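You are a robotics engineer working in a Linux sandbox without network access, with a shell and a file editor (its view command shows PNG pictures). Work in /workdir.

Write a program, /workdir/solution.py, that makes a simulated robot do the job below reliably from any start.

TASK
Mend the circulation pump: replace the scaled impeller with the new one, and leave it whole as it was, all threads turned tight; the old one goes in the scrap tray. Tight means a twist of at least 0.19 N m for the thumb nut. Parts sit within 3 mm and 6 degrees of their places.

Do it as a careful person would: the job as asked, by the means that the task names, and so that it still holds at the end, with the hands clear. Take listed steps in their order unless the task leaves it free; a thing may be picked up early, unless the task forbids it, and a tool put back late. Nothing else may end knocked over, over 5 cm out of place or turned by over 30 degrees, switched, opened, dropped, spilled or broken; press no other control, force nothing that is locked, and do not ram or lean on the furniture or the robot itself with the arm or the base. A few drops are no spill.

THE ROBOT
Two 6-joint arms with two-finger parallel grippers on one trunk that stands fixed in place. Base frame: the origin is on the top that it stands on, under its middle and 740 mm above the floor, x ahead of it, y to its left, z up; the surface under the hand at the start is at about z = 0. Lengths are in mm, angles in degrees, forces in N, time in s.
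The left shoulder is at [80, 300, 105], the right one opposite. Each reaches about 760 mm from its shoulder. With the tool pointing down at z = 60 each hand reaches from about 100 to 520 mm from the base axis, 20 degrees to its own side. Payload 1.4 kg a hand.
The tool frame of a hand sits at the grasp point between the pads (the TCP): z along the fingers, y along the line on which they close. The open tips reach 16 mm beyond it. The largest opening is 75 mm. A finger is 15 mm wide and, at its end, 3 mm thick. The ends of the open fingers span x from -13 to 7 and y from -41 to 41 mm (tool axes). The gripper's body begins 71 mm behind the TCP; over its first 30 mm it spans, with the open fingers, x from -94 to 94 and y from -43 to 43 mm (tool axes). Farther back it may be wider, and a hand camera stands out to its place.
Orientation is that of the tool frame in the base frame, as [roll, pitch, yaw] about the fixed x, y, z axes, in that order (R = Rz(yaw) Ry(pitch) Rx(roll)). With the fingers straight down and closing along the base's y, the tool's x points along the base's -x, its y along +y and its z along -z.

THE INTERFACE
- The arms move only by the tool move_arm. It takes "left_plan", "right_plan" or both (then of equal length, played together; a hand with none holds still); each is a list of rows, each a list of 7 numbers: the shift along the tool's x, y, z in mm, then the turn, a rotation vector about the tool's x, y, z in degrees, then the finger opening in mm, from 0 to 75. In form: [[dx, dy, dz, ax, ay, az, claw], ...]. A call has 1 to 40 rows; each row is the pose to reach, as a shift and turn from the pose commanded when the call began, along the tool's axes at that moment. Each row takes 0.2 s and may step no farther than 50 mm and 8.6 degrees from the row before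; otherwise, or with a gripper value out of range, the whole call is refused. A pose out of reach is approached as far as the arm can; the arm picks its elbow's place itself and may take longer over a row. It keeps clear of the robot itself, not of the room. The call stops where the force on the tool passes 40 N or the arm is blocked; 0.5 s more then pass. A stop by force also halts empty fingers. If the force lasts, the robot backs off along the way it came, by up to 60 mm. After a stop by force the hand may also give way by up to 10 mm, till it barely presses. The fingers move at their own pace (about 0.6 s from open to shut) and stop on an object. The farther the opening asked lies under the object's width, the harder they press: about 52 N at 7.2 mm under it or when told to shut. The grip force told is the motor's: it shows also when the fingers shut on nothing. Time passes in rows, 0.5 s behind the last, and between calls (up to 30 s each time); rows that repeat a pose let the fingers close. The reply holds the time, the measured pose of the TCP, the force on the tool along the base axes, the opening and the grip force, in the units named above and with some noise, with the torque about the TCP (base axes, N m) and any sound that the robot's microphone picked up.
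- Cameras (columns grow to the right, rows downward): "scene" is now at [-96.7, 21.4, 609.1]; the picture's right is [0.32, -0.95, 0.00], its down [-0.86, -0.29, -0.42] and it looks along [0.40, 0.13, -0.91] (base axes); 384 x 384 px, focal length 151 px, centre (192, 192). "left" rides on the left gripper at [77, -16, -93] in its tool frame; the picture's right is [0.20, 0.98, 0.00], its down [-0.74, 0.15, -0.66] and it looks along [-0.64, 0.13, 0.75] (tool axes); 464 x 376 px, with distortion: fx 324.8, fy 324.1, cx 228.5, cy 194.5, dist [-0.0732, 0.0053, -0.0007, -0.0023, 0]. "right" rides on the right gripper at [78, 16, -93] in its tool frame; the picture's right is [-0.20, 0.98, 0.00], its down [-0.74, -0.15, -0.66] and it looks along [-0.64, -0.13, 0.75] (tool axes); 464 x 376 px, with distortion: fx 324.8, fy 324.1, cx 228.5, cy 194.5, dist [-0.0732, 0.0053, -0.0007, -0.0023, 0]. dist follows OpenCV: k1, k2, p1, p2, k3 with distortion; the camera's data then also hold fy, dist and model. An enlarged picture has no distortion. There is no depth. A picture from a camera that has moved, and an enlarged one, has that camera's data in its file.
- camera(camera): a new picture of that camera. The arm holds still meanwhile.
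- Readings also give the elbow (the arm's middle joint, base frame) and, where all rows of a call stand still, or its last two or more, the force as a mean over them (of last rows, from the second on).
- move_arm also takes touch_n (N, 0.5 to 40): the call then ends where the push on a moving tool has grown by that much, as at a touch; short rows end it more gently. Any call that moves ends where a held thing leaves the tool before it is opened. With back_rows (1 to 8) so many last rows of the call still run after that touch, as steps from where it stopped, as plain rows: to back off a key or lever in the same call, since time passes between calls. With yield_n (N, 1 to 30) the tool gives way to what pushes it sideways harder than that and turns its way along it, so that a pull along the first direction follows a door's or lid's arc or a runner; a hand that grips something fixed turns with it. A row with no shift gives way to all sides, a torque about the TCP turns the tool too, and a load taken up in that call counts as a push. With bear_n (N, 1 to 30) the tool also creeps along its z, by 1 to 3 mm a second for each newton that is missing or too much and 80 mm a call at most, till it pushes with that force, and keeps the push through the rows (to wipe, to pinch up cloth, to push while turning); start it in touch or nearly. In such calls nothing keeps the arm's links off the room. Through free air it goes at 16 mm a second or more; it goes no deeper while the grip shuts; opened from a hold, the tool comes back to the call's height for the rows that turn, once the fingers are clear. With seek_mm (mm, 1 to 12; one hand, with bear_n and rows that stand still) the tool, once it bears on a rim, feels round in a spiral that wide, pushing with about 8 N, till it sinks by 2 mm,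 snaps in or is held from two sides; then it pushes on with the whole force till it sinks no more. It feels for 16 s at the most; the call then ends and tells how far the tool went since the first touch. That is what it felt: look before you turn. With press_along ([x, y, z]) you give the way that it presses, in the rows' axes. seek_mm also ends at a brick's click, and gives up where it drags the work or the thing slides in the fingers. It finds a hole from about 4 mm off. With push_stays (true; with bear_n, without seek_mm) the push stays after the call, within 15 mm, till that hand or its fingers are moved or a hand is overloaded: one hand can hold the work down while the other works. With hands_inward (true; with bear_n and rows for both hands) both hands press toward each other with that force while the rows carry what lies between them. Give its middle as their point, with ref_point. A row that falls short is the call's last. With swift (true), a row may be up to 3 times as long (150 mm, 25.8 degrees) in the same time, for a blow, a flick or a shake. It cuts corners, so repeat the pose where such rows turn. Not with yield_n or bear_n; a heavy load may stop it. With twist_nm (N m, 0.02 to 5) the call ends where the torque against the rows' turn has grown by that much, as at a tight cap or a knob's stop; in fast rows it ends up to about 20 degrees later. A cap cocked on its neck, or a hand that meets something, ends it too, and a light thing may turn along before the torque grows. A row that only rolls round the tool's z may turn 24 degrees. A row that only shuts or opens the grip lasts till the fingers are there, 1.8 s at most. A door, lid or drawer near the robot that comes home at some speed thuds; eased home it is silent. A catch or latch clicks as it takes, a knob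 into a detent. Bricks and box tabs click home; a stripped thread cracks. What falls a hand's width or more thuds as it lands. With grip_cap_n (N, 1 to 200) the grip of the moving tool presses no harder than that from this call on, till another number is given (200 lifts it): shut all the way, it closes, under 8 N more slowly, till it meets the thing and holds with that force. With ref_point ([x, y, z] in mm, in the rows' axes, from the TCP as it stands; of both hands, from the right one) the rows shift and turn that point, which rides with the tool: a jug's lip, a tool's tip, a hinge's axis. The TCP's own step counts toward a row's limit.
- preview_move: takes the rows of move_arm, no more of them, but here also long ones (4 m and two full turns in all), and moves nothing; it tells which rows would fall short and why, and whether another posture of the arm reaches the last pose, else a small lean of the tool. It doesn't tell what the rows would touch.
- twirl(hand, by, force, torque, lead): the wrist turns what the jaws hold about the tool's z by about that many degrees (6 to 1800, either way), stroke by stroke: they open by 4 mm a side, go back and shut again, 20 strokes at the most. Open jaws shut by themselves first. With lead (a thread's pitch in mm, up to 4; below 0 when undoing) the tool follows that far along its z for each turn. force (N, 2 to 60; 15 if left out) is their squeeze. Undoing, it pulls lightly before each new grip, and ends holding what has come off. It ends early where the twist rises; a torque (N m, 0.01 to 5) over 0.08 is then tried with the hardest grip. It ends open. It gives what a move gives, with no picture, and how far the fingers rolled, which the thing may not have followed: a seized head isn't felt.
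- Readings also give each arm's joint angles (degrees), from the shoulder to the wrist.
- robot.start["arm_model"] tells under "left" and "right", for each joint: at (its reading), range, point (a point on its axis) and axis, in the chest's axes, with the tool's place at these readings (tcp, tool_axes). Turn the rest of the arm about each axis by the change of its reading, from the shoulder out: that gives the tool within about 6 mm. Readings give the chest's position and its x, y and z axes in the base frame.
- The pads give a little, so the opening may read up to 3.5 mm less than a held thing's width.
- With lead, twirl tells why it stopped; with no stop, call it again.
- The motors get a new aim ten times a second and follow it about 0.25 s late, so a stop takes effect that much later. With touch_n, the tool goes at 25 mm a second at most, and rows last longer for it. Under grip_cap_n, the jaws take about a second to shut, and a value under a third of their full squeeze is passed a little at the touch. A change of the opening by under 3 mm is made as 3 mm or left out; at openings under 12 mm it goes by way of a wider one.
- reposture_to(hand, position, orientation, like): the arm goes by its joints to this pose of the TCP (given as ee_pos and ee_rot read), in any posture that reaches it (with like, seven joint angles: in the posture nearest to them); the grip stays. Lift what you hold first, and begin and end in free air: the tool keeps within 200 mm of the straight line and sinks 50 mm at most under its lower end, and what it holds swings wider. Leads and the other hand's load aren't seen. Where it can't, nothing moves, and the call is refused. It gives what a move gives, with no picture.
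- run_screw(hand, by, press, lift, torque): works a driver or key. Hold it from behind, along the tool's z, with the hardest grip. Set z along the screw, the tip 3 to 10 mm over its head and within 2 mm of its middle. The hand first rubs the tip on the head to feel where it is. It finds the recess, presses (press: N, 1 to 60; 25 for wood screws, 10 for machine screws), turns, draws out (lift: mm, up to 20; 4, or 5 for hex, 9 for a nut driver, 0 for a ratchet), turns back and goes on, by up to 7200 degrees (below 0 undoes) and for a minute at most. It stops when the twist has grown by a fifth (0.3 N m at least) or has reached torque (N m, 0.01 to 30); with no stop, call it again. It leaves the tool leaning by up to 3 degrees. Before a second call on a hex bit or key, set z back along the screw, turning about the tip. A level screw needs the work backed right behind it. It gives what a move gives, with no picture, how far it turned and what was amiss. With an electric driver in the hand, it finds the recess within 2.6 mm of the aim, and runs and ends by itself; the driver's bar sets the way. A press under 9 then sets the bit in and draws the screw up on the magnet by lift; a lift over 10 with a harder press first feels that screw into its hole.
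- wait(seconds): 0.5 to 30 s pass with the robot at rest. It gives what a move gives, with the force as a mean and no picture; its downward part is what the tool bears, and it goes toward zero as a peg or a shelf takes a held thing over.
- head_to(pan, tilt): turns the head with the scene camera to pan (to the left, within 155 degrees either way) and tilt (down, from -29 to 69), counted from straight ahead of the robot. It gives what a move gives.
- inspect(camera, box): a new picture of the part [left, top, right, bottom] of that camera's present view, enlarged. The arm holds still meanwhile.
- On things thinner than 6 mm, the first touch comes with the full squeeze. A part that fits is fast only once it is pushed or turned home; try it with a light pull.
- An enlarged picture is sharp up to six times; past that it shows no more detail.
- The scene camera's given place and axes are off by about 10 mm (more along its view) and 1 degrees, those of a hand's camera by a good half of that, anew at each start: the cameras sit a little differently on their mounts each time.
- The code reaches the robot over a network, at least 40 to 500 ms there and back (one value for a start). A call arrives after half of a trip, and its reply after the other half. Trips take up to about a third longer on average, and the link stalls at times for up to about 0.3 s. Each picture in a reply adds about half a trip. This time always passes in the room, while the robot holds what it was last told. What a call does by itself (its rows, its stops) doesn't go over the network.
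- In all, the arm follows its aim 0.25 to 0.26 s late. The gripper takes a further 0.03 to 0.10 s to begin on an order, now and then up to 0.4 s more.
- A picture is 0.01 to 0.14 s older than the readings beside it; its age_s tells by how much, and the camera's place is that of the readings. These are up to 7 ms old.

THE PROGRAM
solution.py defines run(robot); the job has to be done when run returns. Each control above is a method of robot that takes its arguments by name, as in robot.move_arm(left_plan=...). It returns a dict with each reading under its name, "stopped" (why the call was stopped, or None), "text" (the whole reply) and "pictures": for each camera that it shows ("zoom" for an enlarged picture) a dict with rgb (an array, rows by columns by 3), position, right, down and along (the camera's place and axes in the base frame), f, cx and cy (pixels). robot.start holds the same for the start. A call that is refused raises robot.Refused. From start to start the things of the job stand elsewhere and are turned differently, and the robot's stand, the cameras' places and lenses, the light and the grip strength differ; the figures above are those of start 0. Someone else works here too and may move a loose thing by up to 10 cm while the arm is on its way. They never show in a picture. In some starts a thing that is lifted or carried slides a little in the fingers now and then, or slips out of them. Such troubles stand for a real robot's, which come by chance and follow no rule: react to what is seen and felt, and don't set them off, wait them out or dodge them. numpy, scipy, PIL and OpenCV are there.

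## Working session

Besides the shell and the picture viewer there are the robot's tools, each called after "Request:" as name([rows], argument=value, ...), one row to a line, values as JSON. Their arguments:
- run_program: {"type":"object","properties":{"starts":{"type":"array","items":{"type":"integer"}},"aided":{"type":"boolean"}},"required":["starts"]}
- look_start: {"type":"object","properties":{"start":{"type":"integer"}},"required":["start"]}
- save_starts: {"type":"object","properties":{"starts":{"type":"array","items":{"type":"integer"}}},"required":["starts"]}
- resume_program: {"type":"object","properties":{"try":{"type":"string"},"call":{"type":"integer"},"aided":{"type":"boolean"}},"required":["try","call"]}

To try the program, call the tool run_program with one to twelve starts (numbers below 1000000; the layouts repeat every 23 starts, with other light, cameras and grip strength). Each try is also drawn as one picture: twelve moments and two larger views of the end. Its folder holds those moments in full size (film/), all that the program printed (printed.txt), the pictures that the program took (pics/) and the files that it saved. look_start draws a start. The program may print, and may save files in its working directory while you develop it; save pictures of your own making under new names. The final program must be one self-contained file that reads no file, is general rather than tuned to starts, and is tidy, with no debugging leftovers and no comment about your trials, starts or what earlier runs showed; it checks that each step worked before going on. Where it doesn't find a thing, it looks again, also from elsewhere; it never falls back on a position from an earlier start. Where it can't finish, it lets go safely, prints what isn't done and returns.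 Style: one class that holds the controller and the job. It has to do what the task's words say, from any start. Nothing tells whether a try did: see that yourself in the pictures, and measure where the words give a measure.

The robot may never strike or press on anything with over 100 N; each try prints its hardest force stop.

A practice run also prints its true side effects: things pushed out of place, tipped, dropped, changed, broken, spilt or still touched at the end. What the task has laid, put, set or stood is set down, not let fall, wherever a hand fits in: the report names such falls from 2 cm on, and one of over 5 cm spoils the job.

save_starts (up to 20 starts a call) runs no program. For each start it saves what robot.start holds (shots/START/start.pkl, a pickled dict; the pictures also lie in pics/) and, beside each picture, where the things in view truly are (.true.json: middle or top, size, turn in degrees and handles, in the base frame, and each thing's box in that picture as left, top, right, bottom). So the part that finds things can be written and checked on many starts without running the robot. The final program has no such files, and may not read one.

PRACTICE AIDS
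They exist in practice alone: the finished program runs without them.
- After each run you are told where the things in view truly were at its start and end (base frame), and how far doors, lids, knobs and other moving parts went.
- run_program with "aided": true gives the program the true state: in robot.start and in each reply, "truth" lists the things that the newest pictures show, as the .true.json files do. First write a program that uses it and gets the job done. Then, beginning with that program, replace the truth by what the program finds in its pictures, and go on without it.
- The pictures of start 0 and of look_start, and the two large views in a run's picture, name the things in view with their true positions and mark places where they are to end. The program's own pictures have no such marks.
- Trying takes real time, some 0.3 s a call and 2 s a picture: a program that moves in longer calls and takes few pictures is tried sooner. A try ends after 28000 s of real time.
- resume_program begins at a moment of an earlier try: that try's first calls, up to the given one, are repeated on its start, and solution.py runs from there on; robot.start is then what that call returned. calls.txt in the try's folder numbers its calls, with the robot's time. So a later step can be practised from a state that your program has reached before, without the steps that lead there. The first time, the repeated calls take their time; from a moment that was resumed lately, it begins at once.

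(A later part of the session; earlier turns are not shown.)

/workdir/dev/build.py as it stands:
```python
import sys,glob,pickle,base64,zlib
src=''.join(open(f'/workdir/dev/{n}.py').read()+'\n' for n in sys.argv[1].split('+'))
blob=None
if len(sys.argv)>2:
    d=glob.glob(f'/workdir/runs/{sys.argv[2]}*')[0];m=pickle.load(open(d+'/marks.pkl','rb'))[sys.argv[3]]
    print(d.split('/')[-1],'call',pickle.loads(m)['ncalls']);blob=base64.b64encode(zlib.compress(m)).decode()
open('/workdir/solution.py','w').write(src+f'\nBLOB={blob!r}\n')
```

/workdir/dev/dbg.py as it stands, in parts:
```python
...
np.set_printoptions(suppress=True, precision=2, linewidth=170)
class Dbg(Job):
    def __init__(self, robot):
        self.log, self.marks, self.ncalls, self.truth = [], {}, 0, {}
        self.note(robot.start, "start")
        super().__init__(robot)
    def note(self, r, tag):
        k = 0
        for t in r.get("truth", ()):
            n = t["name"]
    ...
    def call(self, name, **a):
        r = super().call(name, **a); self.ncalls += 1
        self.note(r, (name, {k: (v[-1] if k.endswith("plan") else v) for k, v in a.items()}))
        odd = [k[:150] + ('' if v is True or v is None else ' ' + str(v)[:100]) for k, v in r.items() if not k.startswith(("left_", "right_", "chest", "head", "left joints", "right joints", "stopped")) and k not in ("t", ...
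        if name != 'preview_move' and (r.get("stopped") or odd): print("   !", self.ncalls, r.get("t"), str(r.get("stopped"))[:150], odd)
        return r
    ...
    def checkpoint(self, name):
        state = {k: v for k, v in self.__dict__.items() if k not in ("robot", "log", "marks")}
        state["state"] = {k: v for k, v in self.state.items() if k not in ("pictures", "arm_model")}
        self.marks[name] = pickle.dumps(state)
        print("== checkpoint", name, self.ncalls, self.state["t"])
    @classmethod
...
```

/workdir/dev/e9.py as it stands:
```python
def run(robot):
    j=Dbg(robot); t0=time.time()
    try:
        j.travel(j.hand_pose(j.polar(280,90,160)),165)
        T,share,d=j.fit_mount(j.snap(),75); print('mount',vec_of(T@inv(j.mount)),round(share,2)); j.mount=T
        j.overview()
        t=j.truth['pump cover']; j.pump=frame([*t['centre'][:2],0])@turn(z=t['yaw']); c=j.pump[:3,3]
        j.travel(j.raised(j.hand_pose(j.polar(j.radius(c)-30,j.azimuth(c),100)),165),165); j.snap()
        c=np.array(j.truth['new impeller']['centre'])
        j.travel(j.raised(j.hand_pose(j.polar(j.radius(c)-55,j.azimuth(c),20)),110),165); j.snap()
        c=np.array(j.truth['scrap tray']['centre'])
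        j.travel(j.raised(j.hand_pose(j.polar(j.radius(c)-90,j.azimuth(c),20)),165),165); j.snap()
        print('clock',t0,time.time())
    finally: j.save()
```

Request:
run_program(starts=[0,1,2,3,4,5,6,7,8,9,10,11], aided=true)

```text
start 0: the program ran to its end; ended at 16 s after 15 calls; force stops 0; side effects: none; picture: runs/014_start0/film.png
truly, at the start (base frame, mm): pump motor middle [293.0, 203.0, 57.0], turned -136.0 degrees; new impeller middle [437.0, 347.0, 18.0], turned -122.0 degrees; pump cover middle [290.0, 207.0, 105.0], turned -136.0 degrees; thumb nut middle [338.0, 254.0, 109.0], turned -136.0 degrees; thumb nut middle [241.0, 159.0, 109.0], turned -136.0 degrees; scrap top [222.0, -49.0, 4.0], turned -98.0 degrees; parts tray middle [545.0, 351.0, 6.0], turned -122.0 degrees; leaflet middle [520.0, -95.0, 133.0], turned -135.0 degrees; scrap tray middle [222.0, -49.0, 13.0], turned -98.0 degrees
truly, at the end (base frame, mm): pump motor middle [293.0, 203.0, 57.0], turned -136.0 degrees; new impeller middle [437.0, 347.0, 18.0], turned -122.0 degrees; pump cover middle [290.0, 207.0, 105.0], turned -136.0 degrees; thumb nut middle [338.0, 254.0, 109.0], turned -136.0 degrees; scrap top [222.0, -49.0, 4.0], turned -98.0 degrees; scrap tray middle [222.0, -49.0, 13.0], turned -98.0 degrees; leaflet middle [520.0, -95.0, 133.0], turned -135.0 degrees
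   ! 2 None None ['taken ']
mount [0.44 0.27 5.22 0.15 0.05 0.48] 0.83
   ! 3 None None ['taken ']
   ! 4 None None ['4.00 times; it has an f, cx and cy of its own ']
   ! 5 None None ['4.00 times; it has an f, cx and cy of its own ']
   ! 6 None None ['4.00 times; it has an f, cx and cy of its own ']
   ! 7 None None ['4.00 times; it has an f, cx and cy of its own ']
   ! 8 None None ['4.00 times; it has an f, cx and cy of its own ']
   ! 9 None None ['4.00 times; it has an f, cx and cy of its own ']
   ! 11 None None ['taken ']
   ! 13 None None ['taken ']
   ! 15 None None ['taken ']
clock 1798758797.6227517 1798758813.5225072

start 1: the program ran to its end; ended at 24 s after 15 calls; force stops 0; side effects: none; picture: runs/014_start1/film.png
truly, at the start (base frame, mm): pump motor middle [378.0, 119.0, 57.0], turned -115.0 degrees; new impeller middle [500.0, 359.0, 18.0], turned -133.0 degrees; pump cover middle [373.0, 121.0, 105.0], turned -115.0 degrees; thumb nut middle [402.0, 183.0, 109.0], turned -115.0 degrees; thumb nut middle [345.0, 60.0, 109.0], turned -115.0 degrees; scrap top [215.0, -67.0, 4.0], turned -155.0 degrees; parts tray middle [607.0, 342.0, 6.0], turned -133.0 degrees; leaflet middle [499.0, -105.0, 133.0], turned -133.0 degrees; scrap tray middle [215.0, -67.0, 13.0], turned -155.0 degrees
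truly, at the end (base frame, mm): pump motor middle [378.0, 119.0, 57.0], turned -115.0 degrees; pump cover middle [373.0, 121.0, 105.0], turned -115.0 degrees; thumb nut middle [345.0, 60.0, 109.0], turned -115.0 degrees; scrap top [215.0, -67.0, 4.0], turned -155.0 degrees; scrap tray middle [215.0, -67.0, 13.0], turned -155.0 degrees; leaflet middle [499.0, -105.0, 133.0], turned -133.0 degrees
   ! 2 None None ['taken ']
mount [-2.23 -3.55 -0.95 -0.26 -0.09 -0.44] 0.98
   ! 3 None None ['taken ']
   ! 4 None None ['4.00 times; it has an f, cx and cy of its own ']
   ! 5 None None ['4.00 times; it has an f, cx and cy of its own ']
   ! 6 None None ['4.00 times; it has an f, cx and cy of its own ']
   ! 7 None None ['4.00 times; it has an f, cx and cy of its own ']
   ! 8 None None ['4.00 times; it has an f, cx and cy of its own ']
   ! 9 None None ['4.00 times; it has an f, cx and cy of its own ']
   ! 11 None None ['taken ']
   ! 13 None None ['taken ']
   ! 15 None None ['taken ']
clock 1798758778.1659214 1798758801.6044486

start 2: the program ran to its end; ended at 19 s after 15 calls; force stops 0; side effects: none; picture: runs/014_start2/film.png
truly, at the start (base frame, mm): pump motor middle [282.0, 84.0, 57.0], turned -139.0 degrees; new impeller middle [432.0, 337.0, 18.0], turned -135.0 degrees; pump cover middle [279.0, 88.0, 105.0], turned -139.0 degrees; thumb nut middle [331.0, 132.0, 109.0], turned -139.0 degrees; thumb nut middle [227.0, 44.0, 109.0], turned -139.0 degrees; scrap top [167.0, -79.0, 4.0], turned -133.0 degrees; parts tray middle [538.0, 315.0, 6.0], turned -135.0 degrees; scrap tray middle [167.0, -79.0, 13.0], turned -133.0 degrees; leaflet middle [520.0, -95.0, 133.0], turned -135.0 degrees
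truly, at the end (base frame, mm): pump motor middle [282.0, 84.0, 57.0], turned -139.0 degrees; pump cover middle [279.0, 88.0, 105.0], turned -139.0 degrees; thumb nut middle [331.0, 132.0, 109.0], turned -139.0 degrees; thumb nut middle [227.0, 44.0, 109.0], turned -139.0 degrees; scrap top [167.0, -79.0, 4.0], turned -133.0 degrees; scrap tray middle [167.0, -79.0, 13.0], turned -133.0 degrees; leaflet middle [520.0, -95.0, 133.0], turned -135.0 degrees
   ! 2 None None ['taken ']
mount [ 0.47  0.58 -2.18  0.46  0.04  0.07] 0.97
   ! 3 None None ['taken ']
   ! 4 None None ['4.00 times; it has an f, cx and cy of its own ']
   ! 5 None None ['4.00 times; it has an f, cx and cy of its own ']
   ! 6 None None ['4.00 times; it has an f, cx and cy of its own ']
   ! 7 None None ['4.00 times; it has an f, cx and cy of its own ']
   ! 8 None None ['4.00 times; it has an f, cx and cy of its own ']
   ! 9 None None ['4.00 times; it has an f, cx and cy of its own ']
   ! 11 None None ['taken ']
   ! 13 None None ['taken ']
   ! 15 None None ['taken ']
clock 1798758799.0139966 1798758815.9152575

start 3: the program ran to its end; ended at 17 s after 15 calls; force stops 0; side effects: none; picture: runs/014_start3/film.png
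truly, at the start (base frame, mm): pump motor middle [387.0, 246.0, 57.0], turned 167.0 degrees; new impeller middle [478.0, 432.0, 18.0], turned -135.0 degrees; pump cover middle [389.0, 251.0, 105.0], turned 167.0 degrees; thumb nut middle [455.0, 236.0, 109.0], turned 167.0 degrees; thumb nut middle [322.0, 267.0, 109.0], turned 167.0 degrees; scrap top [192.0, 21.0, 4.0], turned -137.0 degrees; scrap tray middle [192.0, 21.0, 13.0], turned -137.0 degrees; leaflet middle [555.0, 11.0, 133.0], turned -135.0 degrees
truly, at the end (base frame, mm): pump motor middle [387.0, 246.0, 57.0], turned 167.0 degrees; pump cover middle [389.0, 251.0, 105.0], turned 167.0 degrees; thumb nut middle [322.0, 267.0, 109.0], turned 167.0 degrees; scrap top [192.0, 21.0, 4.0], turned -137.0 degrees; scrap tray middle [192.0, 21.0, 13.0], turned -137.0 degrees; leaflet middle [555.0, 11.0, 133.0], turned -135.0 degrees
   ! 2 None None ['taken ']
mount [ 1.23 -1.23  2.05 -0.35  0.38 -0.17] 0.98
   ! 3 None None ['taken ']
   ! 4 None None ['4.00 times; it has an f, cx and cy of its own ']
   ! 5 None None ['4.00 times; it has an f, cx and cy of its own ']
   ! 6 None None ['4.00 times; it has an f, cx and cy of its own ']
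   ! 7 None None ['4.00 times; it has an f, cx and cy of its own ']
   ! 8 None None ['4.00 times; it has an f, cx and cy of its own ']
   ! 9 None None ['4.00 times; it has an f, cx and cy of its own ']
   ! 11 None None ['taken ']
   ! 13 None None ['taken ']
   ! 15 None None ['taken ']
clock 1798758752.4454987 1798758772.7679555

start 4: the program ran to its end; ended at 23 s after 15 calls; force stops 0; side effects: none; picture: runs/014_start4/film.png
truly, at the start (base frame, mm): pump motor middle [297.0, 275.0, 57.0], turned -136.0 degrees; new impeller middle [450.0, 411.0, 18.0], turned -133.0 degrees; pump cover middle [293.0, 278.0, 105.0], turned -136.0 degrees; thumb nut middle [342.0, 325.0, 109.0], turned -136.0 degrees; thumb nut middle [244.0, 231.0, 109.0], turned -136.0 degrees; scrap top [183.0, 67.0, 4.0], turned -44.0 degrees; parts tray middle [556.0, 393.0, 6.0], turned -133.0 degrees; scrap tray middle [183.0, 67.0, 13.0], turned -44.0 degrees; leaflet middle [520.0, -25.0, 133.0], turned -135.0 degrees
truly, at the end (base frame, mm): pump motor middle [297.0, 275.0, 57.0], turned -136.0 degrees; pump cover middle [293.0, 278.0, 105.0], turned -136.0 degrees; thumb nut middle [244.0, 231.0, 109.0], turned -136.0 degrees; scrap top [183.0, 67.0, 4.0], turned -44.0 degrees; scrap tray middle [183.0, 67.0, 13.0], turned -44.0 degrees; leaflet middle [520.0, -25.0, 133.0], turned -135.0 degrees
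   ! 2 None None ['taken ']
mount [ 1.83 -5.87  8.79  0.19 -0.23 -0.  ] 0.98
   ! 3 None None ['taken ']
   ! 4 None None ['4.00 times; it has an f, cx and cy of its own ']
   ! 5 None None ['4.00 times; it has an f, cx and cy of its own ']
   ! 6 None None ['4.00 times; it has an f, cx and cy of its own ']
   ! 7 None None ['4.00 times; it has an f, cx and cy of its own ']
   ! 8 None None ['4.00 times; it has an f, cx and cy of its own ']
   ! 9 None None ['4.00 times; it has an f, cx and cy of its own ']
   ! 11 None None ['taken ']
   ! 13 None None ['taken ']
   ! 15 None None ['taken ']
clock 1798758793.835239 1798758814.3499343

start 5: the program ran to its end; ended at 22 s after 17 calls; force stops 0; side effects: none; picture: runs/014_start5/film.png
truly, at the start (base frame, mm): pump motor middle [331.0, 176.0, 57.0], turned -166.0 degrees; new impeller middle [468.0, 423.0, 18.0], turned -134.0 degrees; pump cover middle [330.0, 181.0, 105.0], turned -166.0 degrees; thumb nut middle [396.0, 197.0, 109.0], turned -166.0 degrees; thumb nut middle [264.0, 164.0, 109.0], turned -166.0 degrees; scrap top [166.0, -19.0, 4.0], turned -131.0 degrees; parts tray middle [575.0, 402.0, 6.0], turned -134.0 degrees; leaflet middle [520.0, -25.0, 133.0], turned -135.0 degrees; scrap tray middle [166.0, -19.0, 13.0], turned -131.0 degrees
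truly, at the end (base frame, mm): pump motor middle [331.0, 176.0, 57.0], turned -166.0 degrees; pump cover middle [330.0, 181.0, 105.0], turned -166.0 degrees; thumb nut middle [264.0, 164.0, 109.0], turned -166.0 degrees; scrap top [166.0, -19.0, 4.0], turned -131.0 degrees; scrap tray middle [166.0, -19.0, 13.0], turned -131.0 degrees; leaflet middle [520.0, -25.0, 133.0], turned -135.0 degrees
   ! 2 None None ['taken ']
mount [-3.48  0.44  5.17  0.27  0.51  0.22] 0.98
   ! 3 None None ['taken ']
   ! 4 None None ['4.00 times; it has an f, cx and cy of its own ']
   ! 5 None None ['4.00 times; it has an f, cx and cy of its own ']
   ! 6 None None ['4.00 times; it has an f, cx and cy of its own ']
   ! 7 None None ['4.00 times; it has an f, cx and cy of its own ']
   ! 8 None None ['4.00 times; it has an f, cx and cy of its own ']
   ! 9 None None ['4.00 times; it has an f, cx and cy of its own ']
   ! 10 None None ['4.00 times; it has an f, cx and cy of its own ']
   ! 11 None None ['4.00 times; it has an f, cx and cy of its own ']
   ! 13 None None ['taken ']
   ! 15 None None ['taken ']
   ! 17 None None ['taken ']
clock 1798758777.970959 1798758800.345177

start 6: the program ran to its end; ended at 19 s after 17 calls; force stops 0; side effects: none; picture: runs/014_start6/film.png
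truly, at the start (base frame, mm): pump motor middle [426.0, 143.0, 57.0], turned -121.0 degrees; new impeller middle [479.0, 375.0, 18.0], turned -125.0 degrees; pump cover middle [422.0, 145.0, 105.0], turned -121.0 degrees; thumb nut middle [457.0, 203.0, 109.0], turned -121.0 degrees; thumb nut middle [387.0, 87.0, 109.0], turned -121.0 degrees; scrap top [237.0, 2.0, 4.0], turned -174.0 degrees; parts tray middle [587.0, 372.0, 6.0], turned -125.0 degrees; scrap tray middle [237.0, 2.0, 13.0], turned -174.0 degrees; leaflet middle [555.0, -60.0, 133.0], turned -135.0 degrees
truly, at the end (base frame, mm): pump motor middle [426.0, 143.0, 57.0], turned -121.0 degrees; new impeller middle [479.0, 375.0, 18.0], turned -125.0 degrees; pump cover middle [422.0, 145.0, 105.0], turned -121.0 degrees; thumb nut middle [387.0, 87.0, 109.0], turned -121.0 degrees; scrap top [237.0, 2.0, 4.0], turned -174.0 degrees; scrap tray middle [237.0, 2.0, 13.0], turned -174.0 degrees; leaflet middle [555.0, -60.0, 133.0], turned -135.0 degrees
   ! 2 None None ['taken ']
mount [ -2.88  -0.72 -15.6   -0.23   0.13  -0.25] 0.96
   ! 3 None None ['taken ']
   ! 4 None None ['4.00 times; it has an f, cx and cy of its own ']
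   ! 5 None None ['4.00 times; it has an f, cx and cy of its own ']
   ! 6 None None ['4.00 times; it has an f, cx and cy of its own ']
   ! 7 None None ['4.00 times; it has an f, cx and cy of its own ']
   ! 8 None None ['4.00 times; it has an f, cx and cy of its own ']
   ! 9 None None ['4.00 times; it has an f, cx and cy of its own ']
   ! 10 None None ['4.00 times; it has an f, cx and cy of its own ']
   ! 11 None None ['4.00 times; it has an f, cx and cy of its own ']
   ! 13 None None ['taken ']
   ! 15 None None ['taken ']
   ! 17 None None ['taken ']
clock 1798758751.9100041 1798758774.9746337

start 7: the program ran to its end; ended at 24 s after 18 calls; force stops 0; side effects: none; picture: runs/014_start7/film.png
truly, at the start (base frame, mm): pump motor middle [287.0, 265.0, 57.0], turned -73.0 degrees; new impeller middle [123.0, 503.0, 18.0], turned -84.0 degrees; pump cover middle [282.0, 264.0, 105.0], turned -74.0 degrees; thumb nut middle [263.0, 329.0, 109.0], turned -75.0 degrees; thumb nut middle [302.0, 199.0, 109.0], turned -73.0 degrees; scrap top [220.0, 69.0, 4.0], turned -90.0 degrees; leaflet middle [485.0, 300.0, 133.0], turned -90.0 degrees; scrap tray middle [220.0, 69.0, 13.0], turned -90.0 degrees; parts tray middle [206.0, 573.0, 6.0], turned -84.0 degrees
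truly, at the end (base frame, mm): pump motor middle [287.0, 265.0, 57.0], turned -73.0 degrees; pump cover middle [282.0, 264.0, 105.0], turned -74.0 degrees; thumb nut middle [263.0, 329.0, 109.0], turned -75.0 degrees; thumb nut middle [302.0, 199.0, 109.0], turned -73.0 degrees; scrap top [220.0, 69.0, 4.0], turned -90.0 degrees; scrap tray middle [220.0, 69.0, 13.0], turned -90.0 degrees; leaflet middle [485.0, 300.0, 133.0], turned -90.0 degrees
   ! 2 None None ['taken ']
mount [ -1.8   -0.29 -13.66   0.68   0.25   0.31] 0.97
   ! 3 None None ['taken ']
   ! 4 None None ['4.00 times; it has an f, cx and cy of its own ']
   ! 5 None None ['4.00 times; it has an f, cx and cy of its own ']
   ! 6 None None ['4.00 times; it has an f, cx and cy of its own ']
   ! 7 None None ['4.00 times; it has an f, cx and cy of its own ']
   ! 8 None None ['4.00 times; it has an f, cx and cy of its own ']
   ! 9 None None ['4.00 times; it has an f, cx and cy of its own ']
   ! 10 None None ['4.00 times; it has an f, cx and cy of its own ']
   ! 11 None None ['4.00 times; it has an f, cx and cy of its own ']
   ! 12 None None ['4.00 times; it has an f, cx and cy of its own ']
   ! 14 None None ['taken ']
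   ! 16 None None ['taken ']
   ! 18 None None ['taken ']
clock 1798758767.0889378 1798758793.7835698

start 8: the program ran to its end; ended at 23 s after 15 calls; force stops 0; side effects: none; picture: runs/014_start8/film.png
truly, at the start (base frame, mm): pump motor middle [298.0, 202.0, 57.0], turned -161.0 degrees; new impeller middle [455.0, 422.0, 18.0], turned -128.0 degrees; pump cover middle [297.0, 206.0, 105.0], turned -161.0 degrees; thumb nut middle [361.0, 228.0, 109.0], turned -161.0 degrees; thumb nut middle [232.0, 184.0, 109.0], turned -161.0 degrees; scrap top [179.0, 4.0, 4.0], turned -141.0 degrees; parts tray middle [563.0, 414.0, 6.0], turned -128.0 degrees; leaflet middle [520.0, -25.0, 133.0], turned -135.0 degrees; scrap tray middle [179.0, 4.0, 13.0], turned -141.0 degrees
truly, at the end (base frame, mm): pump motor middle [298.0, 202.0, 57.0], turned -161.0 degrees; pump cover middle [297.0, 206.0, 105.0], turned -161.0 degrees; thumb nut middle [361.0, 228.0, 109.0], turned -161.0 degrees; thumb nut middle [232.0, 184.0, 109.0], turned -161.0 degrees; scrap top [179.0, 4.0, 4.0], turned -141.0 degrees; scrap tray middle [179.0, 4.0, 13.0], turned -141.0 degrees; leaflet middle [520.0, -25.0, 133.0], turned -135.0 degrees
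   ! 2 None None ['taken ']
mount [-4.25 -7.82  2.7  -0.27 -0.18 -0.33] 0.98
   ! 3 None None ['taken ']
   ! 4 None None ['4.00 times; it has an f, cx and cy of its own ']
   ! 5 None None ['4.00 times; it has an f, cx and cy of its own ']
   ! 6 None None ['4.00 times; it has an f, cx and cy of its own ']
   ! 7 None None ['4.00 times; it has an f, cx and cy of its own ']
   ! 8 None None ['4.00 times; it has an f, cx and cy of its own ']
   ! 9 None None ['4.00 times; it has an f, cx and cy of its own ']
   ! 11 None None ['taken ']
   ! 13 None None ['taken ']
   ! 15 None None ['taken ']
clock 1798758776.6954944 1798758799.209081

start 9: the program ran to its end; ended at 24 s after 15 calls; force stops 0; side effects: none; picture: runs/014_start9/film.png
truly, at the start (base frame, mm): pump motor middle [280.0, 113.0, 57.0], turned -101.0 degrees; new impeller middle [280.0, 316.0, 18.0], turned -91.0 degrees; pump cover middle [276.0, 114.0, 105.0], turned -101.0 degrees; thumb nut middle [288.0, 181.0, 109.0], turned -101.0 degrees; thumb nut middle [263.0, 47.0, 109.0], turned -101.0 degrees; scrap top [399.0, -205.0, 4.0], turned -95.0 degrees; parts tray middle [371.0, 374.0, 6.0], turned -91.0 degrees; scrap tray middle [399.0, -205.0, 13.0], turned -95.0 degrees; leaflet middle [635.0, 50.0, 133.0], turned -90.0 degrees
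truly, at the end (base frame, mm): pump motor middle [280.0, 113.0, 57.0], turned -101.0 degrees; pump cover middle [276.0, 114.0, 105.0], turned -101.0 degrees; thumb nut middle [263.0, 47.0, 109.0], turned -101.0 degrees; scrap top [399.0, -205.0, 4.0], turned -95.0 degrees; scrap tray middle [399.0, -205.0, 13.0], turned -95.0 degrees; leaflet middle [635.0, 50.0, 133.0], turned -90.0 degrees
   ! 2 None None ['taken ']
mount [ -3.13  -4.63 -10.33  -0.21   0.    -0.47] 0.97
   ! 3 None None ['taken ']
   ! 4 None None ['4.00 times; it has an f, cx and cy of its own ']
   ! 5 None None ['4.00 times; it has an f, cx and cy of its own ']
   ! 6 None None ['4.00 times; it has an f, cx and cy of its own ']
   ! 7 None None ['4.00 times; it has an f, cx and cy of its own ']
   ! 8 None None ['4.00 times; it has an f, cx and cy of its own ']
   ! 9 None None ['4.00 times; it has an f, cx and cy of its own ']
   ! 11 None None ['taken ']
   ! 13 None None ['taken ']
   ! 15 None None ['taken ']
clock 1798758798.9128969 1798758818.813607

start 10: the program ran to its end; ended at 19 s after 15 calls; force stops 0; side effects: none; picture: runs/014_start10/film.png
truly, at the start (base frame, mm): pump motor middle [347.0, 271.0, 57.0], turned -144.0 degrees; new impeller middle [477.0, 453.0, 18.0], turned -125.0 degrees; guide ring middle [344.0, 275.0, 88.0], turned -144.0 degrees; pump cover middle [344.0, 275.0, 105.0], turned -144.0 degrees; thumb nut middle [399.0, 315.0, 109.0], turned -144.0 degrees; thumb nut middle [289.0, 235.0, 109.0], turned -144.0 degrees; scaled impeller middle [344.0, 275.0, 82.0], turned -144.0 degrees; scrap top [222.0, 39.0, 4.0], turned -132.0 degrees; parts tray middle [585.0, 451.0, 6.0], turned -125.0 degrees; leaflet middle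 [555.0, 11.0, 133.0], turned -135.0 degrees; scrap tray middle [222.0, 39.0, 13.0], turned -132.0 degrees
truly, at the end (base frame, mm): pump motor middle [347.0, 271.0, 57.0], turned -144.0 degrees; pump cover middle [344.0, 275.0, 105.0], turned -144.0 degrees; thumb nut middle [289.0, 235.0, 109.0], turned -144.0 degrees; scrap top [222.0, 39.0, 4.0], turned -132.0 degrees; scrap tray middle [222.0, 39.0, 13.0], turned -132.0 degrees; leaflet middle [555.0, 11.0, 133.0], turned -135.0 degrees
   ! 2 None None ['taken ']
mount [ 3.06 -1.1   5.6  -0.2  -0.11 -0.11] 0.99
   ! 3 None None ['taken ']
   ! 4 None None ['4.00 times; it has an f, cx and cy of its own ']
   ! 5 None None ['4.00 times; it has an f, cx and cy of its own ']
   ! 6 None None ['4.00 times; it has an f, cx and cy of its own ']
   ! 7 None None ['4.00 times; it has an f, cx and cy of its own ']
   ! 8 None None ['4.00 times; it has an f, cx and cy of its own ']
   ! 9 None None ['4.00 times; it has an f, cx and cy of its own ']
   ! 11 None None ['taken ']
   ! 13 None None ['taken ']
   ! 15 None None ['taken ']
clock 1798758752.7975173 1798758774.0982172

start 11: the program ran to its end; ended at 18 s after 15 calls; force stops 0; side effects: none; picture: runs/014_start11/film.png
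truly, at the start (base frame, mm): pump motor middle [413.0, 129.0, 57.0], turned -95.0 degrees; new impeller middle [489.0, 400.0, 18.0], turned -133.0 degrees; pump cover middle [408.0, 129.0, 105.0], turned -95.0 degrees; thumb nut middle [415.0, 197.0, 109.0], turned -95.0 degrees; thumb nut middle [402.0, 61.0, 109.0], turned -95.0 degrees; scrap top [208.0, -37.0, 4.0], turned -155.0 degrees; parts tray middle [595.0, 383.0, 6.0], turned -133.0 degrees; scrap tray middle [208.0, -37.0, 13.0], turned -155.0 degrees; leaflet middle [555.0, -60.0, 133.0], turned -135.0 degrees
truly, at the end (base frame, mm): pump motor middle [413.0, 129.0, 57.0], turned -95.0 degrees; pump cover middle [408.0, 129.0, 105.0], turned -95.0 degrees; thumb nut middle [415.0, 197.0, 109.0], turned -95.0 degrees; thumb nut middle [402.0, 61.0, 109.0], turned -95.0 degrees; scrap top [208.0, -37.0, 4.0], turned -155.0 degrees; scrap tray middle [208.0, -37.0, 13.0], turned -155.0 degrees; leaflet middle [555.0, -60.0, 133.0], turned -135.0 degrees
   ! 2 None None ['taken ']
mount [-4.71 -1.01  6.04  0.38  0.5   0.48] 0.99
   ! 3 None None ['taken ']
   ! 4 None None ['4.00 times; it has an f, cx and cy of its own ']
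   ! 5 None None ['4.00 times; it has an f, cx and cy of its own ']
   ! 6 None None ['4.00 times; it has an f, cx and cy of its own ']
   ! 7 None None ['4.00 times; it has an f, cx and cy of its own ']
   ! 8 None None ['4.00 times; it has an f, cx and cy of its own ']
   ! 9 None None ['4.00 times; it has an f, cx and cy of its own ']
   ! 11 None None ['taken ']
   ! 13 None None ['taken ']
   ! 15 None None ['taken ']
clock 1798758745.7254295 1798758766.37552
```

```bash
cd /workdir/runs; for d in 01[4-9]_* 02[0-5]_*; do echo $d $(cut -c1-250 $d/printed.txt); done
```

```text
014_start0 ! 2 None None ['taken '] mount [0.44 0.27 5.22 0.15 0.05 0.48] 0.83 ! 3 None None ['taken '] ! 4 None None ['4.00 times; it has an f, cx and cy of its own '] ! 5 None None ['4.00 times; it has an f, cx and cy of its own '] ! 6 None None ['4.00 times; it has an f, cx and cy of its own '] ! 7 None None ['4.00 times; it has an f, cx and cy of its own '] ! 8 None None ['4.00 times; it has an f, cx and cy of its own '] ! 9 None None ['4.00 times; it has an f, cx and cy of its own '] ! 11 None None ['taken '] ! 13 None None ['taken '] ! 15 None None ['taken '] clock 1798758797.6227517 1798758813.5225072
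014_start1 ! 2 None None ['taken '] mount [-2.23 -3.55 -0.95 -0.26 -0.09 -0.44] 0.98 ! 3 None None ['taken '] ! 4 None None ['4.00 times; it has an f, cx and cy of its own '] ! 5 None None ['4.00 times; it has an f, cx and cy of its own '] ! 6 None None ['4.00 times; it has an f, cx and cy of its own '] ! 7 None None ['4.00 times; it has an f, cx and cy of its own '] ! 8 None None ['4.00 times; it has an f, cx and cy of its own '] ! 9 None None ['4.00 times; it has an f, cx and cy of its own '] ! 11 None None ['taken '] ! 13 None None ['taken '] ! 15 None None ['taken '] clock 1798758778.1659214 1798758801.6044486
014_start10 ! 2 None None ['taken '] mount [ 3.06 -1.1 5.6 -0.2 -0.11 -0.11] 0.99 ! 3 None None ['taken '] ! 4 None None ['4.00 times; it has an f, cx and cy of its own '] ! 5 None None ['4.00 times; it has an f, cx and cy of its own '] ! 6 None None ['4.00 times; it has an f, cx and cy of its own '] ! 7 None None ['4.00 times; it has an f, cx and cy of its own '] ! 8 None None ['4.00 times; it has an f, cx and cy of its own '] ! 9 None None ['4.00 times; it has an f, cx and cy of its own '] ! 11 None None ['taken '] ! 13 None None ['taken '] ! 15 None None ['taken '] clock 1798758752.7975173 1798758774.0982172
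014_start11 ! 2 None None ['taken '] mount [-4.71 -1.01 6.04 0.38 0.5 0.48] 0.99 ! 3 None None ['taken '] ! 4 None None ['4.00 times; it has an f, cx and cy of its own '] ! 5 None None ['4.00 times; it has an f, cx and cy of its own '] ! 6 None None ['4.00 times; it has an f, cx and cy of its own '] ! 7 None None ['4.00 times; it has an f, cx and cy of its own '] ! 8 None None ['4.00 times; it has an f, cx and cy of its own '] ! 9 None None ['4.00 times; it has an f, cx and cy of its own '] ! 11 None None ['taken '] ! 13 None None ['taken '] ! 15 None None ['taken '] clock 1798758745.7254295 1798758766.37552
014_start2 ! 2 None None ['taken '] mount [ 0.47 0.58 -2.18 0.46 0.04 0.07] 0.97 ! 3 None None ['taken '] ! 4 None None ['4.00 times; it has an f, cx and cy of its own '] ! 5 None None ['4.00 times; it has an f, cx and cy of its own '] ! 6 None None ['4.00 times; it has an f, cx and cy of its own '] ! 7 None None ['4.00 times; it has an f, cx and cy of its own '] ! 8 None None ['4.00 times; it has an f, cx and cy of its own '] ! 9 None None ['4.00 times; it has an f, cx and cy of its own '] ! 11 None None ['taken '] ! 13 None None ['taken '] ! 15 None None ['taken '] clock 1798758799.0139966 1798758815.9152575
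014_start3 ! 2 None None ['taken '] mount [ 1.23 -1.23 2.05 -0.35 0.38 -0.17] 0.98 ! 3 None None ['taken '] ! 4 None None ['4.00 times; it has an f, cx and cy of its own '] ! 5 None None ['4.00 times; it has an f, cx and cy of its own '] ! 6 None None ['4.00 times; it has an f, cx and cy of its own '] ! 7 None None ['4.00 times; it has an f, cx and cy of its own '] ! 8 None None ['4.00 times; it has an f, cx and cy of its own '] ! 9 None None ['4.00 times; it has an f, cx and cy of its own '] ! 11 None None ['taken '] ! 13 None None ['taken '] ! 15 None None ['taken '] clock 1798758752.4454987 1798758772.7679555
014_start4 ! 2 None None ['taken '] mount [ 1.83 -5.87 8.79 0.19 -0.23 -0. ] 0.98 ! 3 None None ['taken '] ! 4 None None ['4.00 times; it has an f, cx and cy of its own '] ! 5 None None ['4.00 times; it has an f, cx and cy of its own '] ! 6 None None ['4.00 times; it has an f, cx and cy of its own '] ! 7 None None ['4.00 times; it has an f, cx and cy of its own '] ! 8 None None ['4.00 times; it has an f, cx and cy of its own '] ! 9 None None ['4.00 times; it has an f, cx and cy of its own '] ! 11 None None ['taken '] ! 13 None None ['taken '] ! 15 None None ['taken '] clock 1798758793.835239 1798758814.3499343
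014_start5 ! 2 None None ['taken '] mount [-3.48 0.44 5.17 0.27 0.51 0.22] 0.98 ! 3 None None ['taken '] ! 4 None None ['4.00 times; it has an f, cx and cy of its own '] ! 5 None None ['4.00 times; it has an f, cx and cy of its own '] ! 6 None None ['4.00 times; it has an f, cx and cy of its own '] ! 7 None None ['4.00 times; it has an f, cx and cy of its own '] ! 8 None None ['4.00 times; it has an f, cx and cy of its own '] ! 9 None None ['4.00 times; it has an f, cx and cy of its own '] ! 10 None None ['4.00 times; it has an f, cx and cy of its own '] ! 11 None None ['4.00 times; it has an f, cx and cy of its own '] ! 13 None None ['taken '] ! 15 None None ['taken '] ! 17 None None ['taken '] clock 1798758777.970959 1798758800.345177
014_start6 ! 2 None None ['taken '] mount [ -2.88 -0.72 -15.6 -0.23 0.13 -0.25] 0.96 ! 3 None None ['taken '] ! 4 None None ['4.00 times; it has an f, cx and cy of its own '] ! 5 None None ['4.00 times; it has an f, cx and cy of its own '] ! 6 None None ['4.00 times; it has an f, cx and cy of its own '] ! 7 None None ['4.00 times; it has an f, cx and cy of its own '] ! 8 None None ['4.00 times; it has an f, cx and cy of its own '] ! 9 None None ['4.00 times; it has an f, cx and cy of its own '] ! 10 None None ['4.00 times; it has an f, cx and cy of its own '] ! 11 None None ['4.00 times; it has an f, cx and cy of its own '] ! 13 None None ['taken '] ! 15 None None ['taken '] ! 17 None None ['taken '] clock 1798758751.9100041 1798758774.9746337
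014_start7 ! 2 None None ['taken '] mount [ -1.8 -0.29 -13.66 0.68 0.25 0.31] 0.97 ! 3 None None ['taken '] ! 4 None None ['4.00 times; it has an f, cx and cy of its own '] ! 5 None None ['4.00 times; it has an f, cx and cy of its own '] ! 6 None None ['4.00 times; it has an f, cx and cy of its own '] ! 7 None None ['4.00 times; it has an f, cx and cy of its own '] ! 8 None None ['4.00 times; it has an f, cx and cy of its own '] ! 9 None None ['4.00 times; it has an f, cx and cy of its own '] ! 10 None None ['4.00 times; it has an f, cx and cy of its own '] ! 11 None None ['4.00 times; it has an f, cx and cy of its own '] ! 12 None None ['4.00 times; it has an f, cx and cy of its own '] ! 14 None None ['taken '] ! 16 None None ['taken '] ! 18 None None ['taken '] clock 1798758767.0889378 1798758793.7835698
014_start8 ! 2 None None ['taken '] mount [-4.25 -7.82 2.7 -0.27 -0.18 -0.33] 0.98 ! 3 None None ['taken '] ! 4 None None ['4.00 times; it has an f, cx and cy of its own '] ! 5 None None ['4.00 times; it has an f, cx and cy of its own '] ! 6 None None ['4.00 times; it has an f, cx and cy of its own '] ! 7 None None ['4.00 times; it has an f, cx and cy of its own '] ! 8 None None ['4.00 times; it has an f, cx and cy of its own '] ! 9 None None ['4.00 times; it has an f, cx and cy of its own '] ! 11 None None ['taken '] ! 13 None None ['taken '] ! 15 None None ['taken '] clock 1798758776.6954944 1798758799.209081
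014_start9 ! 2 None None ['taken '] mount [ -3.13 -4.63 -10.33 -0.21 0. -0.47] 0.97 ! 3 None None ['taken '] ! 4 None None ['4.00 times; it has an f, cx and cy of its own '] ! 5 None None ['4.00 times; it has an f, cx and cy of its own '] ! 6 None None ['4.00 times; it has an f, cx and cy of its own '] ! 7 None None ['4.00 times; it has an f, cx and cy of its own '] ! 8 None None ['4.00 times; it has an f, cx and cy of its own '] ! 9 None None ['4.00 times; it has an f, cx and cy of its own '] ! 11 None None ['taken '] ! 13 None None ['taken '] ! 15 None None ['taken '] clock 1798758798.9128969 1798758818.813607
02[0-5]_*cut: '02[0-5]_*/printed.txt': No such file or directory
```

```bash
cd /workdir/dev
python3 - <<'E'
s=open('dbg.py').read()
s=s.replace("class Dbg(Job):","_out = open('dbg.txt', 'w', buffering=1) if __import__('os').getcwd() != '/workdir/dev' else None\ndef say(*a): print(*a, file=_out)\nclass Dbg(Job):")
s=s.replace("if name != 'preview_move' and (r.get(\"stopped\") or odd): print(","if name not in ('preview_move', 'camera', 'inspect') and (r.get(\"stopped\") or odd): say(")
s=s.replace('print("== checkpoint"','say("== checkpoint"')
open('dbg.py','w').write(s)
E
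sed -i 's/print(/say(/' e9.py; python3 build.py p1+p2+dbg+e9
```

```text
(no output)
```

Request:
run_program(starts=[12,13,14,15,16,17,18,19,20,21,22], aided=true)

```text
start 12: the program ran to its end; ended at 18 s after 15 calls; force stops 0; side effects: none; picture: runs/015_start12/film.png
truly, at the start (base frame, mm): pump motor middle [339.0, 166.0, 57.0], turned -92.0 degrees; new impeller middle [529.0, 403.0, 18.0], turned -156.0 degrees; pump cover middle [334.0, 166.0, 105.0], turned -92.0 degrees; thumb nut middle [336.0, 234.0, 109.0], turned -92.0 degrees; thumb nut middle [332.0, 98.0, 109.0], turned -92.0 degrees; scrap top [209.0, -49.0, 4.0], turned -131.0 degrees; parts tray middle [621.0, 345.0, 6.0], turned -156.0 degrees; leaflet middle [501.0, -110.0, 133.0], turned -134.0 degrees; scrap tray middle [209.0, -49.0, 13.0], turned -131.0 degrees
truly, at the end (base frame, mm): pump motor middle [339.0, 166.0, 57.0], turned -92.0 degrees; pump cover middle [334.0, 166.0, 105.0], turned -92.0 degrees; thumb nut middle [336.0, 234.0, 109.0], turned -92.0 degrees; thumb nut middle [332.0, 98.0, 109.0], turned -92.0 degrees; scrap top [209.0, -49.0, 4.0], turned -131.0 degrees; scrap tray middle [209.0, -49.0, 13.0], turned -131.0 degrees; leaflet middle [501.0, -110.0, 133.0], turned -134.0 degrees

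start 13: the program ran to its end; ended at 19 s after 15 calls; force stops 0; side effects: none; picture: runs/015_start13/film.png
truly, at the start (base frame, mm): pump motor middle [410.0, 163.0, 57.0], turned -120.0 degrees; new impeller middle [477.0, 357.0, 18.0], turned -135.0 degrees; pump cover middle [405.0, 165.0, 105.0], turned -120.0 degrees; thumb nut middle [439.0, 224.0, 109.0], turned -120.0 degrees; thumb nut middle [371.0, 107.0, 109.0], turned -120.0 degrees; scrap top [197.0, -42.0, 4.0], turned -140.0 degrees; parts tray middle [583.0, 336.0, 6.0], turned -135.0 degrees; scrap tray middle [197.0, -42.0, 13.0], turned -140.0 degrees; leaflet middle [555.0, -60.0, 133.0], turned -135.0 degrees
truly, at the end (base frame, mm): pump motor middle [410.0, 163.0, 57.0], turned -120.0 degrees; new impeller middle [477.0, 357.0, 18.0], turned -135.0 degrees; pump cover middle [405.0, 165.0, 105.0], turned -120.0 degrees; thumb nut middle [371.0, 107.0, 109.0], turned -120.0 degrees; scrap top [197.0, -42.0, 4.0], turned -140.0 degrees; scrap tray middle [197.0, -42.0, 13.0], turned -140.0 degrees; leaflet middle [555.0, -60.0, 133.0], turned -135.0 degrees

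start 14: the program ran to its end; ended at 21 s after 15 calls; force stops 0; side effects: none; picture: runs/015_start14/film.png
truly, at the start (base frame, mm): pump motor middle [370.0, 331.0, 57.0], turned -177.0 degrees; guide ring middle [370.0, 336.0, 88.0], turned -177.0 degrees; pump cover middle [370.0, 336.0, 105.0], turned -177.0 degrees; thumb nut middle [438.0, 339.0, 109.0], turned -177.0 degrees; scrap top [316.0, 38.0, 4.0], turned -132.0 degrees; scrap tray middle [316.0, 38.0, 13.0], turned -132.0 degrees; parts tray middle [709.0, 417.0, 6.0], turned -144.0 degrees; leaflet middle [575.0, -21.0, 133.0], turned -139.0 degrees
truly, at the end (base frame, mm): pump motor middle [370.0, 331.0, 57.0], turned -177.0 degrees; pump cover middle [370.0, 336.0, 105.0], turned -177.0 degrees; scrap top [316.0, 38.0, 4.0], turned -132.0 degrees; scrap tray middle [316.0, 38.0, 13.0], turned -132.0 degrees; leaflet middle [575.0, -21.0, 133.0], turned -139.0 degrees

start 15: the program ran to its end; ended at 21 s after 17 calls; force stops 0; side effects: none; picture: runs/015_start15/film.png
truly, at the start (base frame, mm): pump motor middle [332.0, 82.0, 57.0], turned -121.0 degrees; new impeller middle [273.0, 318.0, 18.0], turned -87.0 degrees; pump cover middle [328.0, 84.0, 105.0], turned -121.0 degrees; thumb nut middle [363.0, 142.0, 109.0], turned -121.0 degrees; thumb nut middle [293.0, 26.0, 109.0], turned -121.0 degrees; scrap top [370.0, -191.0, 4.0], turned -86.0 degrees; parts tray middle [360.0, 382.0, 6.0], turned -87.0 degrees; scrap tray middle [370.0, -191.0, 13.0], turned -86.0 degrees; leaflet middle [635.0, 50.0, 133.0], turned -90.0 degrees
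truly, at the end (base frame, mm): pump motor middle [332.0, 82.0, 57.0], turned -121.0 degrees; pump cover middle [328.0, 84.0, 105.0], turned -121.0 degrees; thumb nut middle [293.0, 26.0, 109.0], turned -121.0 degrees; scrap top [370.0, -191.0, 4.0], turned -86.0 degrees; scrap tray middle [370.0, -191.0, 13.0], turned -86.0 degrees; leaflet middle [635.0, 50.0, 133.0], turned -90.0 degrees

start 16: the program ran to its end; ended at 20 s after 18 calls; force stops 0; side effects: none; picture: runs/015_start16/film.png
truly, at the start (base frame, mm): pump motor middle [220.0, 407.0, 57.0], turned -79.0 degrees; new impeller middle [113.0, 622.0, 18.0], turned -89.0 degrees; pump cover middle [216.0, 406.0, 105.0], turned -79.0 degrees; thumb nut middle [228.0, 339.0, 109.0], turned -79.0 degrees; scrap top [218.0, 144.0, 4.0], turned -101.0 degrees; parts tray middle [201.0, 684.0, 6.0], turned -89.0 degrees; leaflet middle [485.0, 350.0, 133.0], turned -90.0 degrees
truly, at the end (base frame, mm): pump motor middle [220.0, 407.0, 57.0], turned -79.0 degrees; pump cover middle [216.0, 406.0, 105.0], turned -79.0 degrees; thumb nut middle [203.0, 473.0, 109.0], turned -79.0 degrees; thumb nut middle [228.0, 339.0, 109.0], turned -79.0 degrees; scrap top [218.0, 144.0, 4.0], turned -101.0 degrees; scrap tray middle [218.0, 144.0, 13.0], turned -101.0 degrees; leaflet middle [485.0, 350.0, 133.0], turned -90.0 degrees

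start 17: the program ran to its end; ended at 18 s after 15 calls; force stops 0; side effects: none; picture: runs/015_start17/film.png
truly, at the start (base frame, mm): pump motor middle [263.0, 301.0, 57.0], turned -113.0 degrees; new impeller middle [438.0, 392.0, 18.0], turned -133.0 degrees; pump cover middle [258.0, 303.0, 105.0], turned -113.0 degrees; thumb nut middle [231.0, 240.0, 109.0], turned -113.0 degrees; scrap top [187.0, -12.0, 4.0], turned -143.0 degrees; parts tray middle [545.0, 373.0, 6.0], turned -133.0 degrees; leaflet middle [520.0, -25.0, 133.0], turned -135.0 degrees; scrap tray middle [187.0, -12.0, 13.0], turned -143.0 degrees
truly, at the end (base frame, mm): pump motor middle [263.0, 301.0, 57.0], turned -113.0 degrees; new impeller middle [438.0, 392.0, 18.0], turned -133.0 degrees; pump cover middle [258.0, 303.0, 105.0], turned -113.0 degrees; thumb nut middle [285.0, 365.0, 109.0], turned -113.0 degrees; scrap top [187.0, -12.0, 4.0], turned -143.0 degrees; scrap tray middle [187.0, -12.0, 13.0], turned -143.0 degrees; leaflet middle [520.0, -25.0, 133.0], turned -135.0 degrees

start 18: the program ran to its end; ended at 17 s after 17 calls; force stops 0; side effects: none; picture: runs/015_start18/film.png
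truly, at the start (base frame, mm): pump motor middle [348.0, 151.0, 57.0], turned -170.0 degrees; new impeller middle [449.0, 350.0, 18.0], turned -136.0 degrees; pump cover middle [347.0, 155.0, 105.0], turned -170.0 degrees; thumb nut middle [414.0, 168.0, 109.0], turned -170.0 degrees; thumb nut middle [280.0, 143.0, 109.0], turned -170.0 degrees; scrap top [216.0, -24.0, 4.0], turned -121.0 degrees; parts tray middle [555.0, 326.0, 6.0], turned -136.0 degrees; scrap tray middle [216.0, -24.0, 13.0], turned -121.0 degrees; leaflet middle [555.0, -60.0, 133.0], turned -135.0 degrees
truly, at the end (base frame, mm): pump motor middle [348.0, 151.0, 57.0], turned -170.0 degrees; new impeller middle [449.0, 350.0, 18.0], turned -136.0 degrees; pump cover middle [347.0, 155.0, 105.0], turned -170.0 degrees; thumb nut middle [414.0, 168.0, 109.0], turned -170.0 degrees; thumb nut middle [280.0, 143.0, 109.0], turned -170.0 degrees; scrap top [216.0, -24.0, 4.0], turned -121.0 degrees; scrap tray middle [216.0, -24.0, 13.0], turned -121.0 degrees; leaflet middle [555.0, -60.0, 133.0], turned -135.0 degrees

start 19: the program ran to its end; ended at 20 s after 15 calls; force stops 0; side effects: none; picture: runs/015_start19/film.png
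truly, at the start (base frame, mm): pump motor middle [349.0, 249.0, 57.0], turned -136.0 degrees; new impeller middle [479.0, 458.0, 18.0], turned -136.0 degrees; guide ring middle [345.0, 253.0, 88.0], turned -136.0 degrees; pump cover middle [345.0, 253.0, 105.0], turned -136.0 degrees; thumb nut middle [394.0, 300.0, 109.0], turned -136.0 degrees; thumb nut middle [297.0, 205.0, 109.0], turned -136.0 degrees; scaled impeller middle [345.0, 253.0, 82.0], turned -136.0 degrees; scrap top [202.0, 36.0, 4.0], turned -142.0 degrees; parts tray middle [584.0, 435.0, 6.0], turned -136.0 degrees; leaflet middle [555.0, 11.0, 133.0], turned -135.0 degrees; scrap tray middle [202.0, 36.0, 13.0], turned -142.0 degrees
truly, at the end (base frame, mm): pump motor middle [349.0, 249.0, 57.0], turned -136.0 degrees; pump cover middle [345.0, 253.0, 105.0], turned -136.0 degrees; thumb nut middle [394.0, 300.0, 109.0], turned -136.0 degrees; thumb nut middle [297.0, 205.0, 109.0], turned -136.0 degrees; scrap top [202.0, 36.0, 4.0], turned -142.0 degrees; scrap tray middle [202.0, 36.0, 13.0], turned -142.0 degrees; leaflet middle [555.0, 11.0, 133.0], turned -135.0 degrees

start 20: the program ran to its end; ended at 18 s after 15 calls; force stops 0; side effects: none; picture: runs/015_start20/film.png
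truly, at the start (base frame, mm): pump motor middle [411.0, 114.0, 57.0], turned -179.0 degrees; new impeller middle [456.0, 347.0, 18.0], turned -137.0 degrees; pump cover middle [410.0, 119.0, 105.0], turned -179.0 degrees; thumb nut middle [342.0, 118.0, 109.0], turned -179.0 degrees; scrap top [232.0, -25.0, 4.0], turned -126.0 degrees; parts tray middle [561.0, 322.0, 6.0], turned -137.0 degrees; scrap tray middle [232.0, -25.0, 13.0], turned -126.0 degrees; leaflet middle [560.0, -59.0, 133.0], turned -134.0 degrees
truly, at the end (base frame, mm): pump motor middle [411.0, 114.0, 57.0], turned -179.0 degrees; new impeller middle [456.0, 347.0, 18.0], turned -137.0 degrees; pump cover middle [410.0, 119.0, 105.0], turned -179.0 degrees; thumb nut middle [342.0, 118.0, 109.0], turned -179.0 degrees; scrap top [232.0, -25.0, 4.0], turned -126.0 degrees; scrap tray middle [232.0, -25.0, 13.0], turned -126.0 degrees; leaflet middle [560.0, -59.0, 133.0], turned -134.0 degrees

start 21: the program ran to its end; ended at 22 s after 17 calls; force stops 0; side effects: none; picture: runs/015_start21/film.png
truly, at the start (base frame, mm): pump motor middle [390.0, 160.0, 57.0], turned -126.0 degrees; new impeller middle [476.0, 376.0, 18.0], turned -116.0 degrees; pump cover middle [386.0, 163.0, 105.0], turned -126.0 degrees; thumb nut middle [427.0, 218.0, 109.0], turned -126.0 degrees; thumb nut middle [346.0, 109.0, 109.0], turned -126.0 degrees; scrap top [244.0, -18.0, 4.0], turned -165.0 degrees; parts tray middle [583.0, 390.0, 6.0], turned -116.0 degrees; scrap tray middle [244.0, -18.0, 13.0], turned -165.0 degrees; leaflet middle [590.0, -25.0, 133.0], turned -135.0 degrees
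truly, at the end (base frame, mm): pump motor middle [390.0, 160.0, 57.0], turned -126.0 degrees; pump cover middle [386.0, 163.0, 105.0], turned -126.0 degrees; thumb nut middle [346.0, 109.0, 109.0], turned -126.0 degrees; scrap top [244.0, -18.0, 4.0], turned -165.0 degrees; scrap tray middle [244.0, -18.0, 13.0], turned -165.0 degrees; leaflet middle [590.0, -25.0, 133.0], turned -135.0 degrees

start 22: the program ran to its end; ended at 19 s after 15 calls; force stops 0; side effects: none; picture: runs/015_start22/film.png
truly, at the start (base frame, mm): pump motor middle [370.0, 240.0, 57.0], turned 172.0 degrees; guide ring middle [370.0, 245.0, 88.0], turned 172.0 degrees; pump cover middle [370.0, 245.0, 105.0], turned 172.0 degrees; thumb nut middle [438.0, 235.0, 109.0], turned 172.0 degrees; thumb nut middle [303.0, 255.0, 109.0], turned 172.0 degrees; scaled impeller middle [370.0, 245.0, 82.0], turned 172.0 degrees; scrap top [296.0, 13.0, 4.0], turned -115.0 degrees; scrap tray middle [296.0, 13.0, 13.0], turned -115.0 degrees; parts tray middle [646.0, 431.0, 6.0], turned -136.0 degrees; leaflet middle [626.0, 12.0, 133.0], turned -135.0 degrees
truly, at the end (base frame, mm): pump motor middle [370.0, 240.0, 57.0], turned 172.0 degrees; pump cover middle [370.0, 245.0, 105.0], turned 172.0 degrees; thumb nut middle [438.0, 235.0, 109.0], turned 172.0 degrees; thumb nut middle [303.0, 255.0, 109.0], turned 172.0 degrees; scrap top [296.0, 13.0, 4.0], turned -115.0 degrees; scrap tray middle [296.0, 13.0, 13.0], turned -115.0 degrees; leaflet middle [626.0, 12.0, 133.0], turned -135.0 degrees
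```

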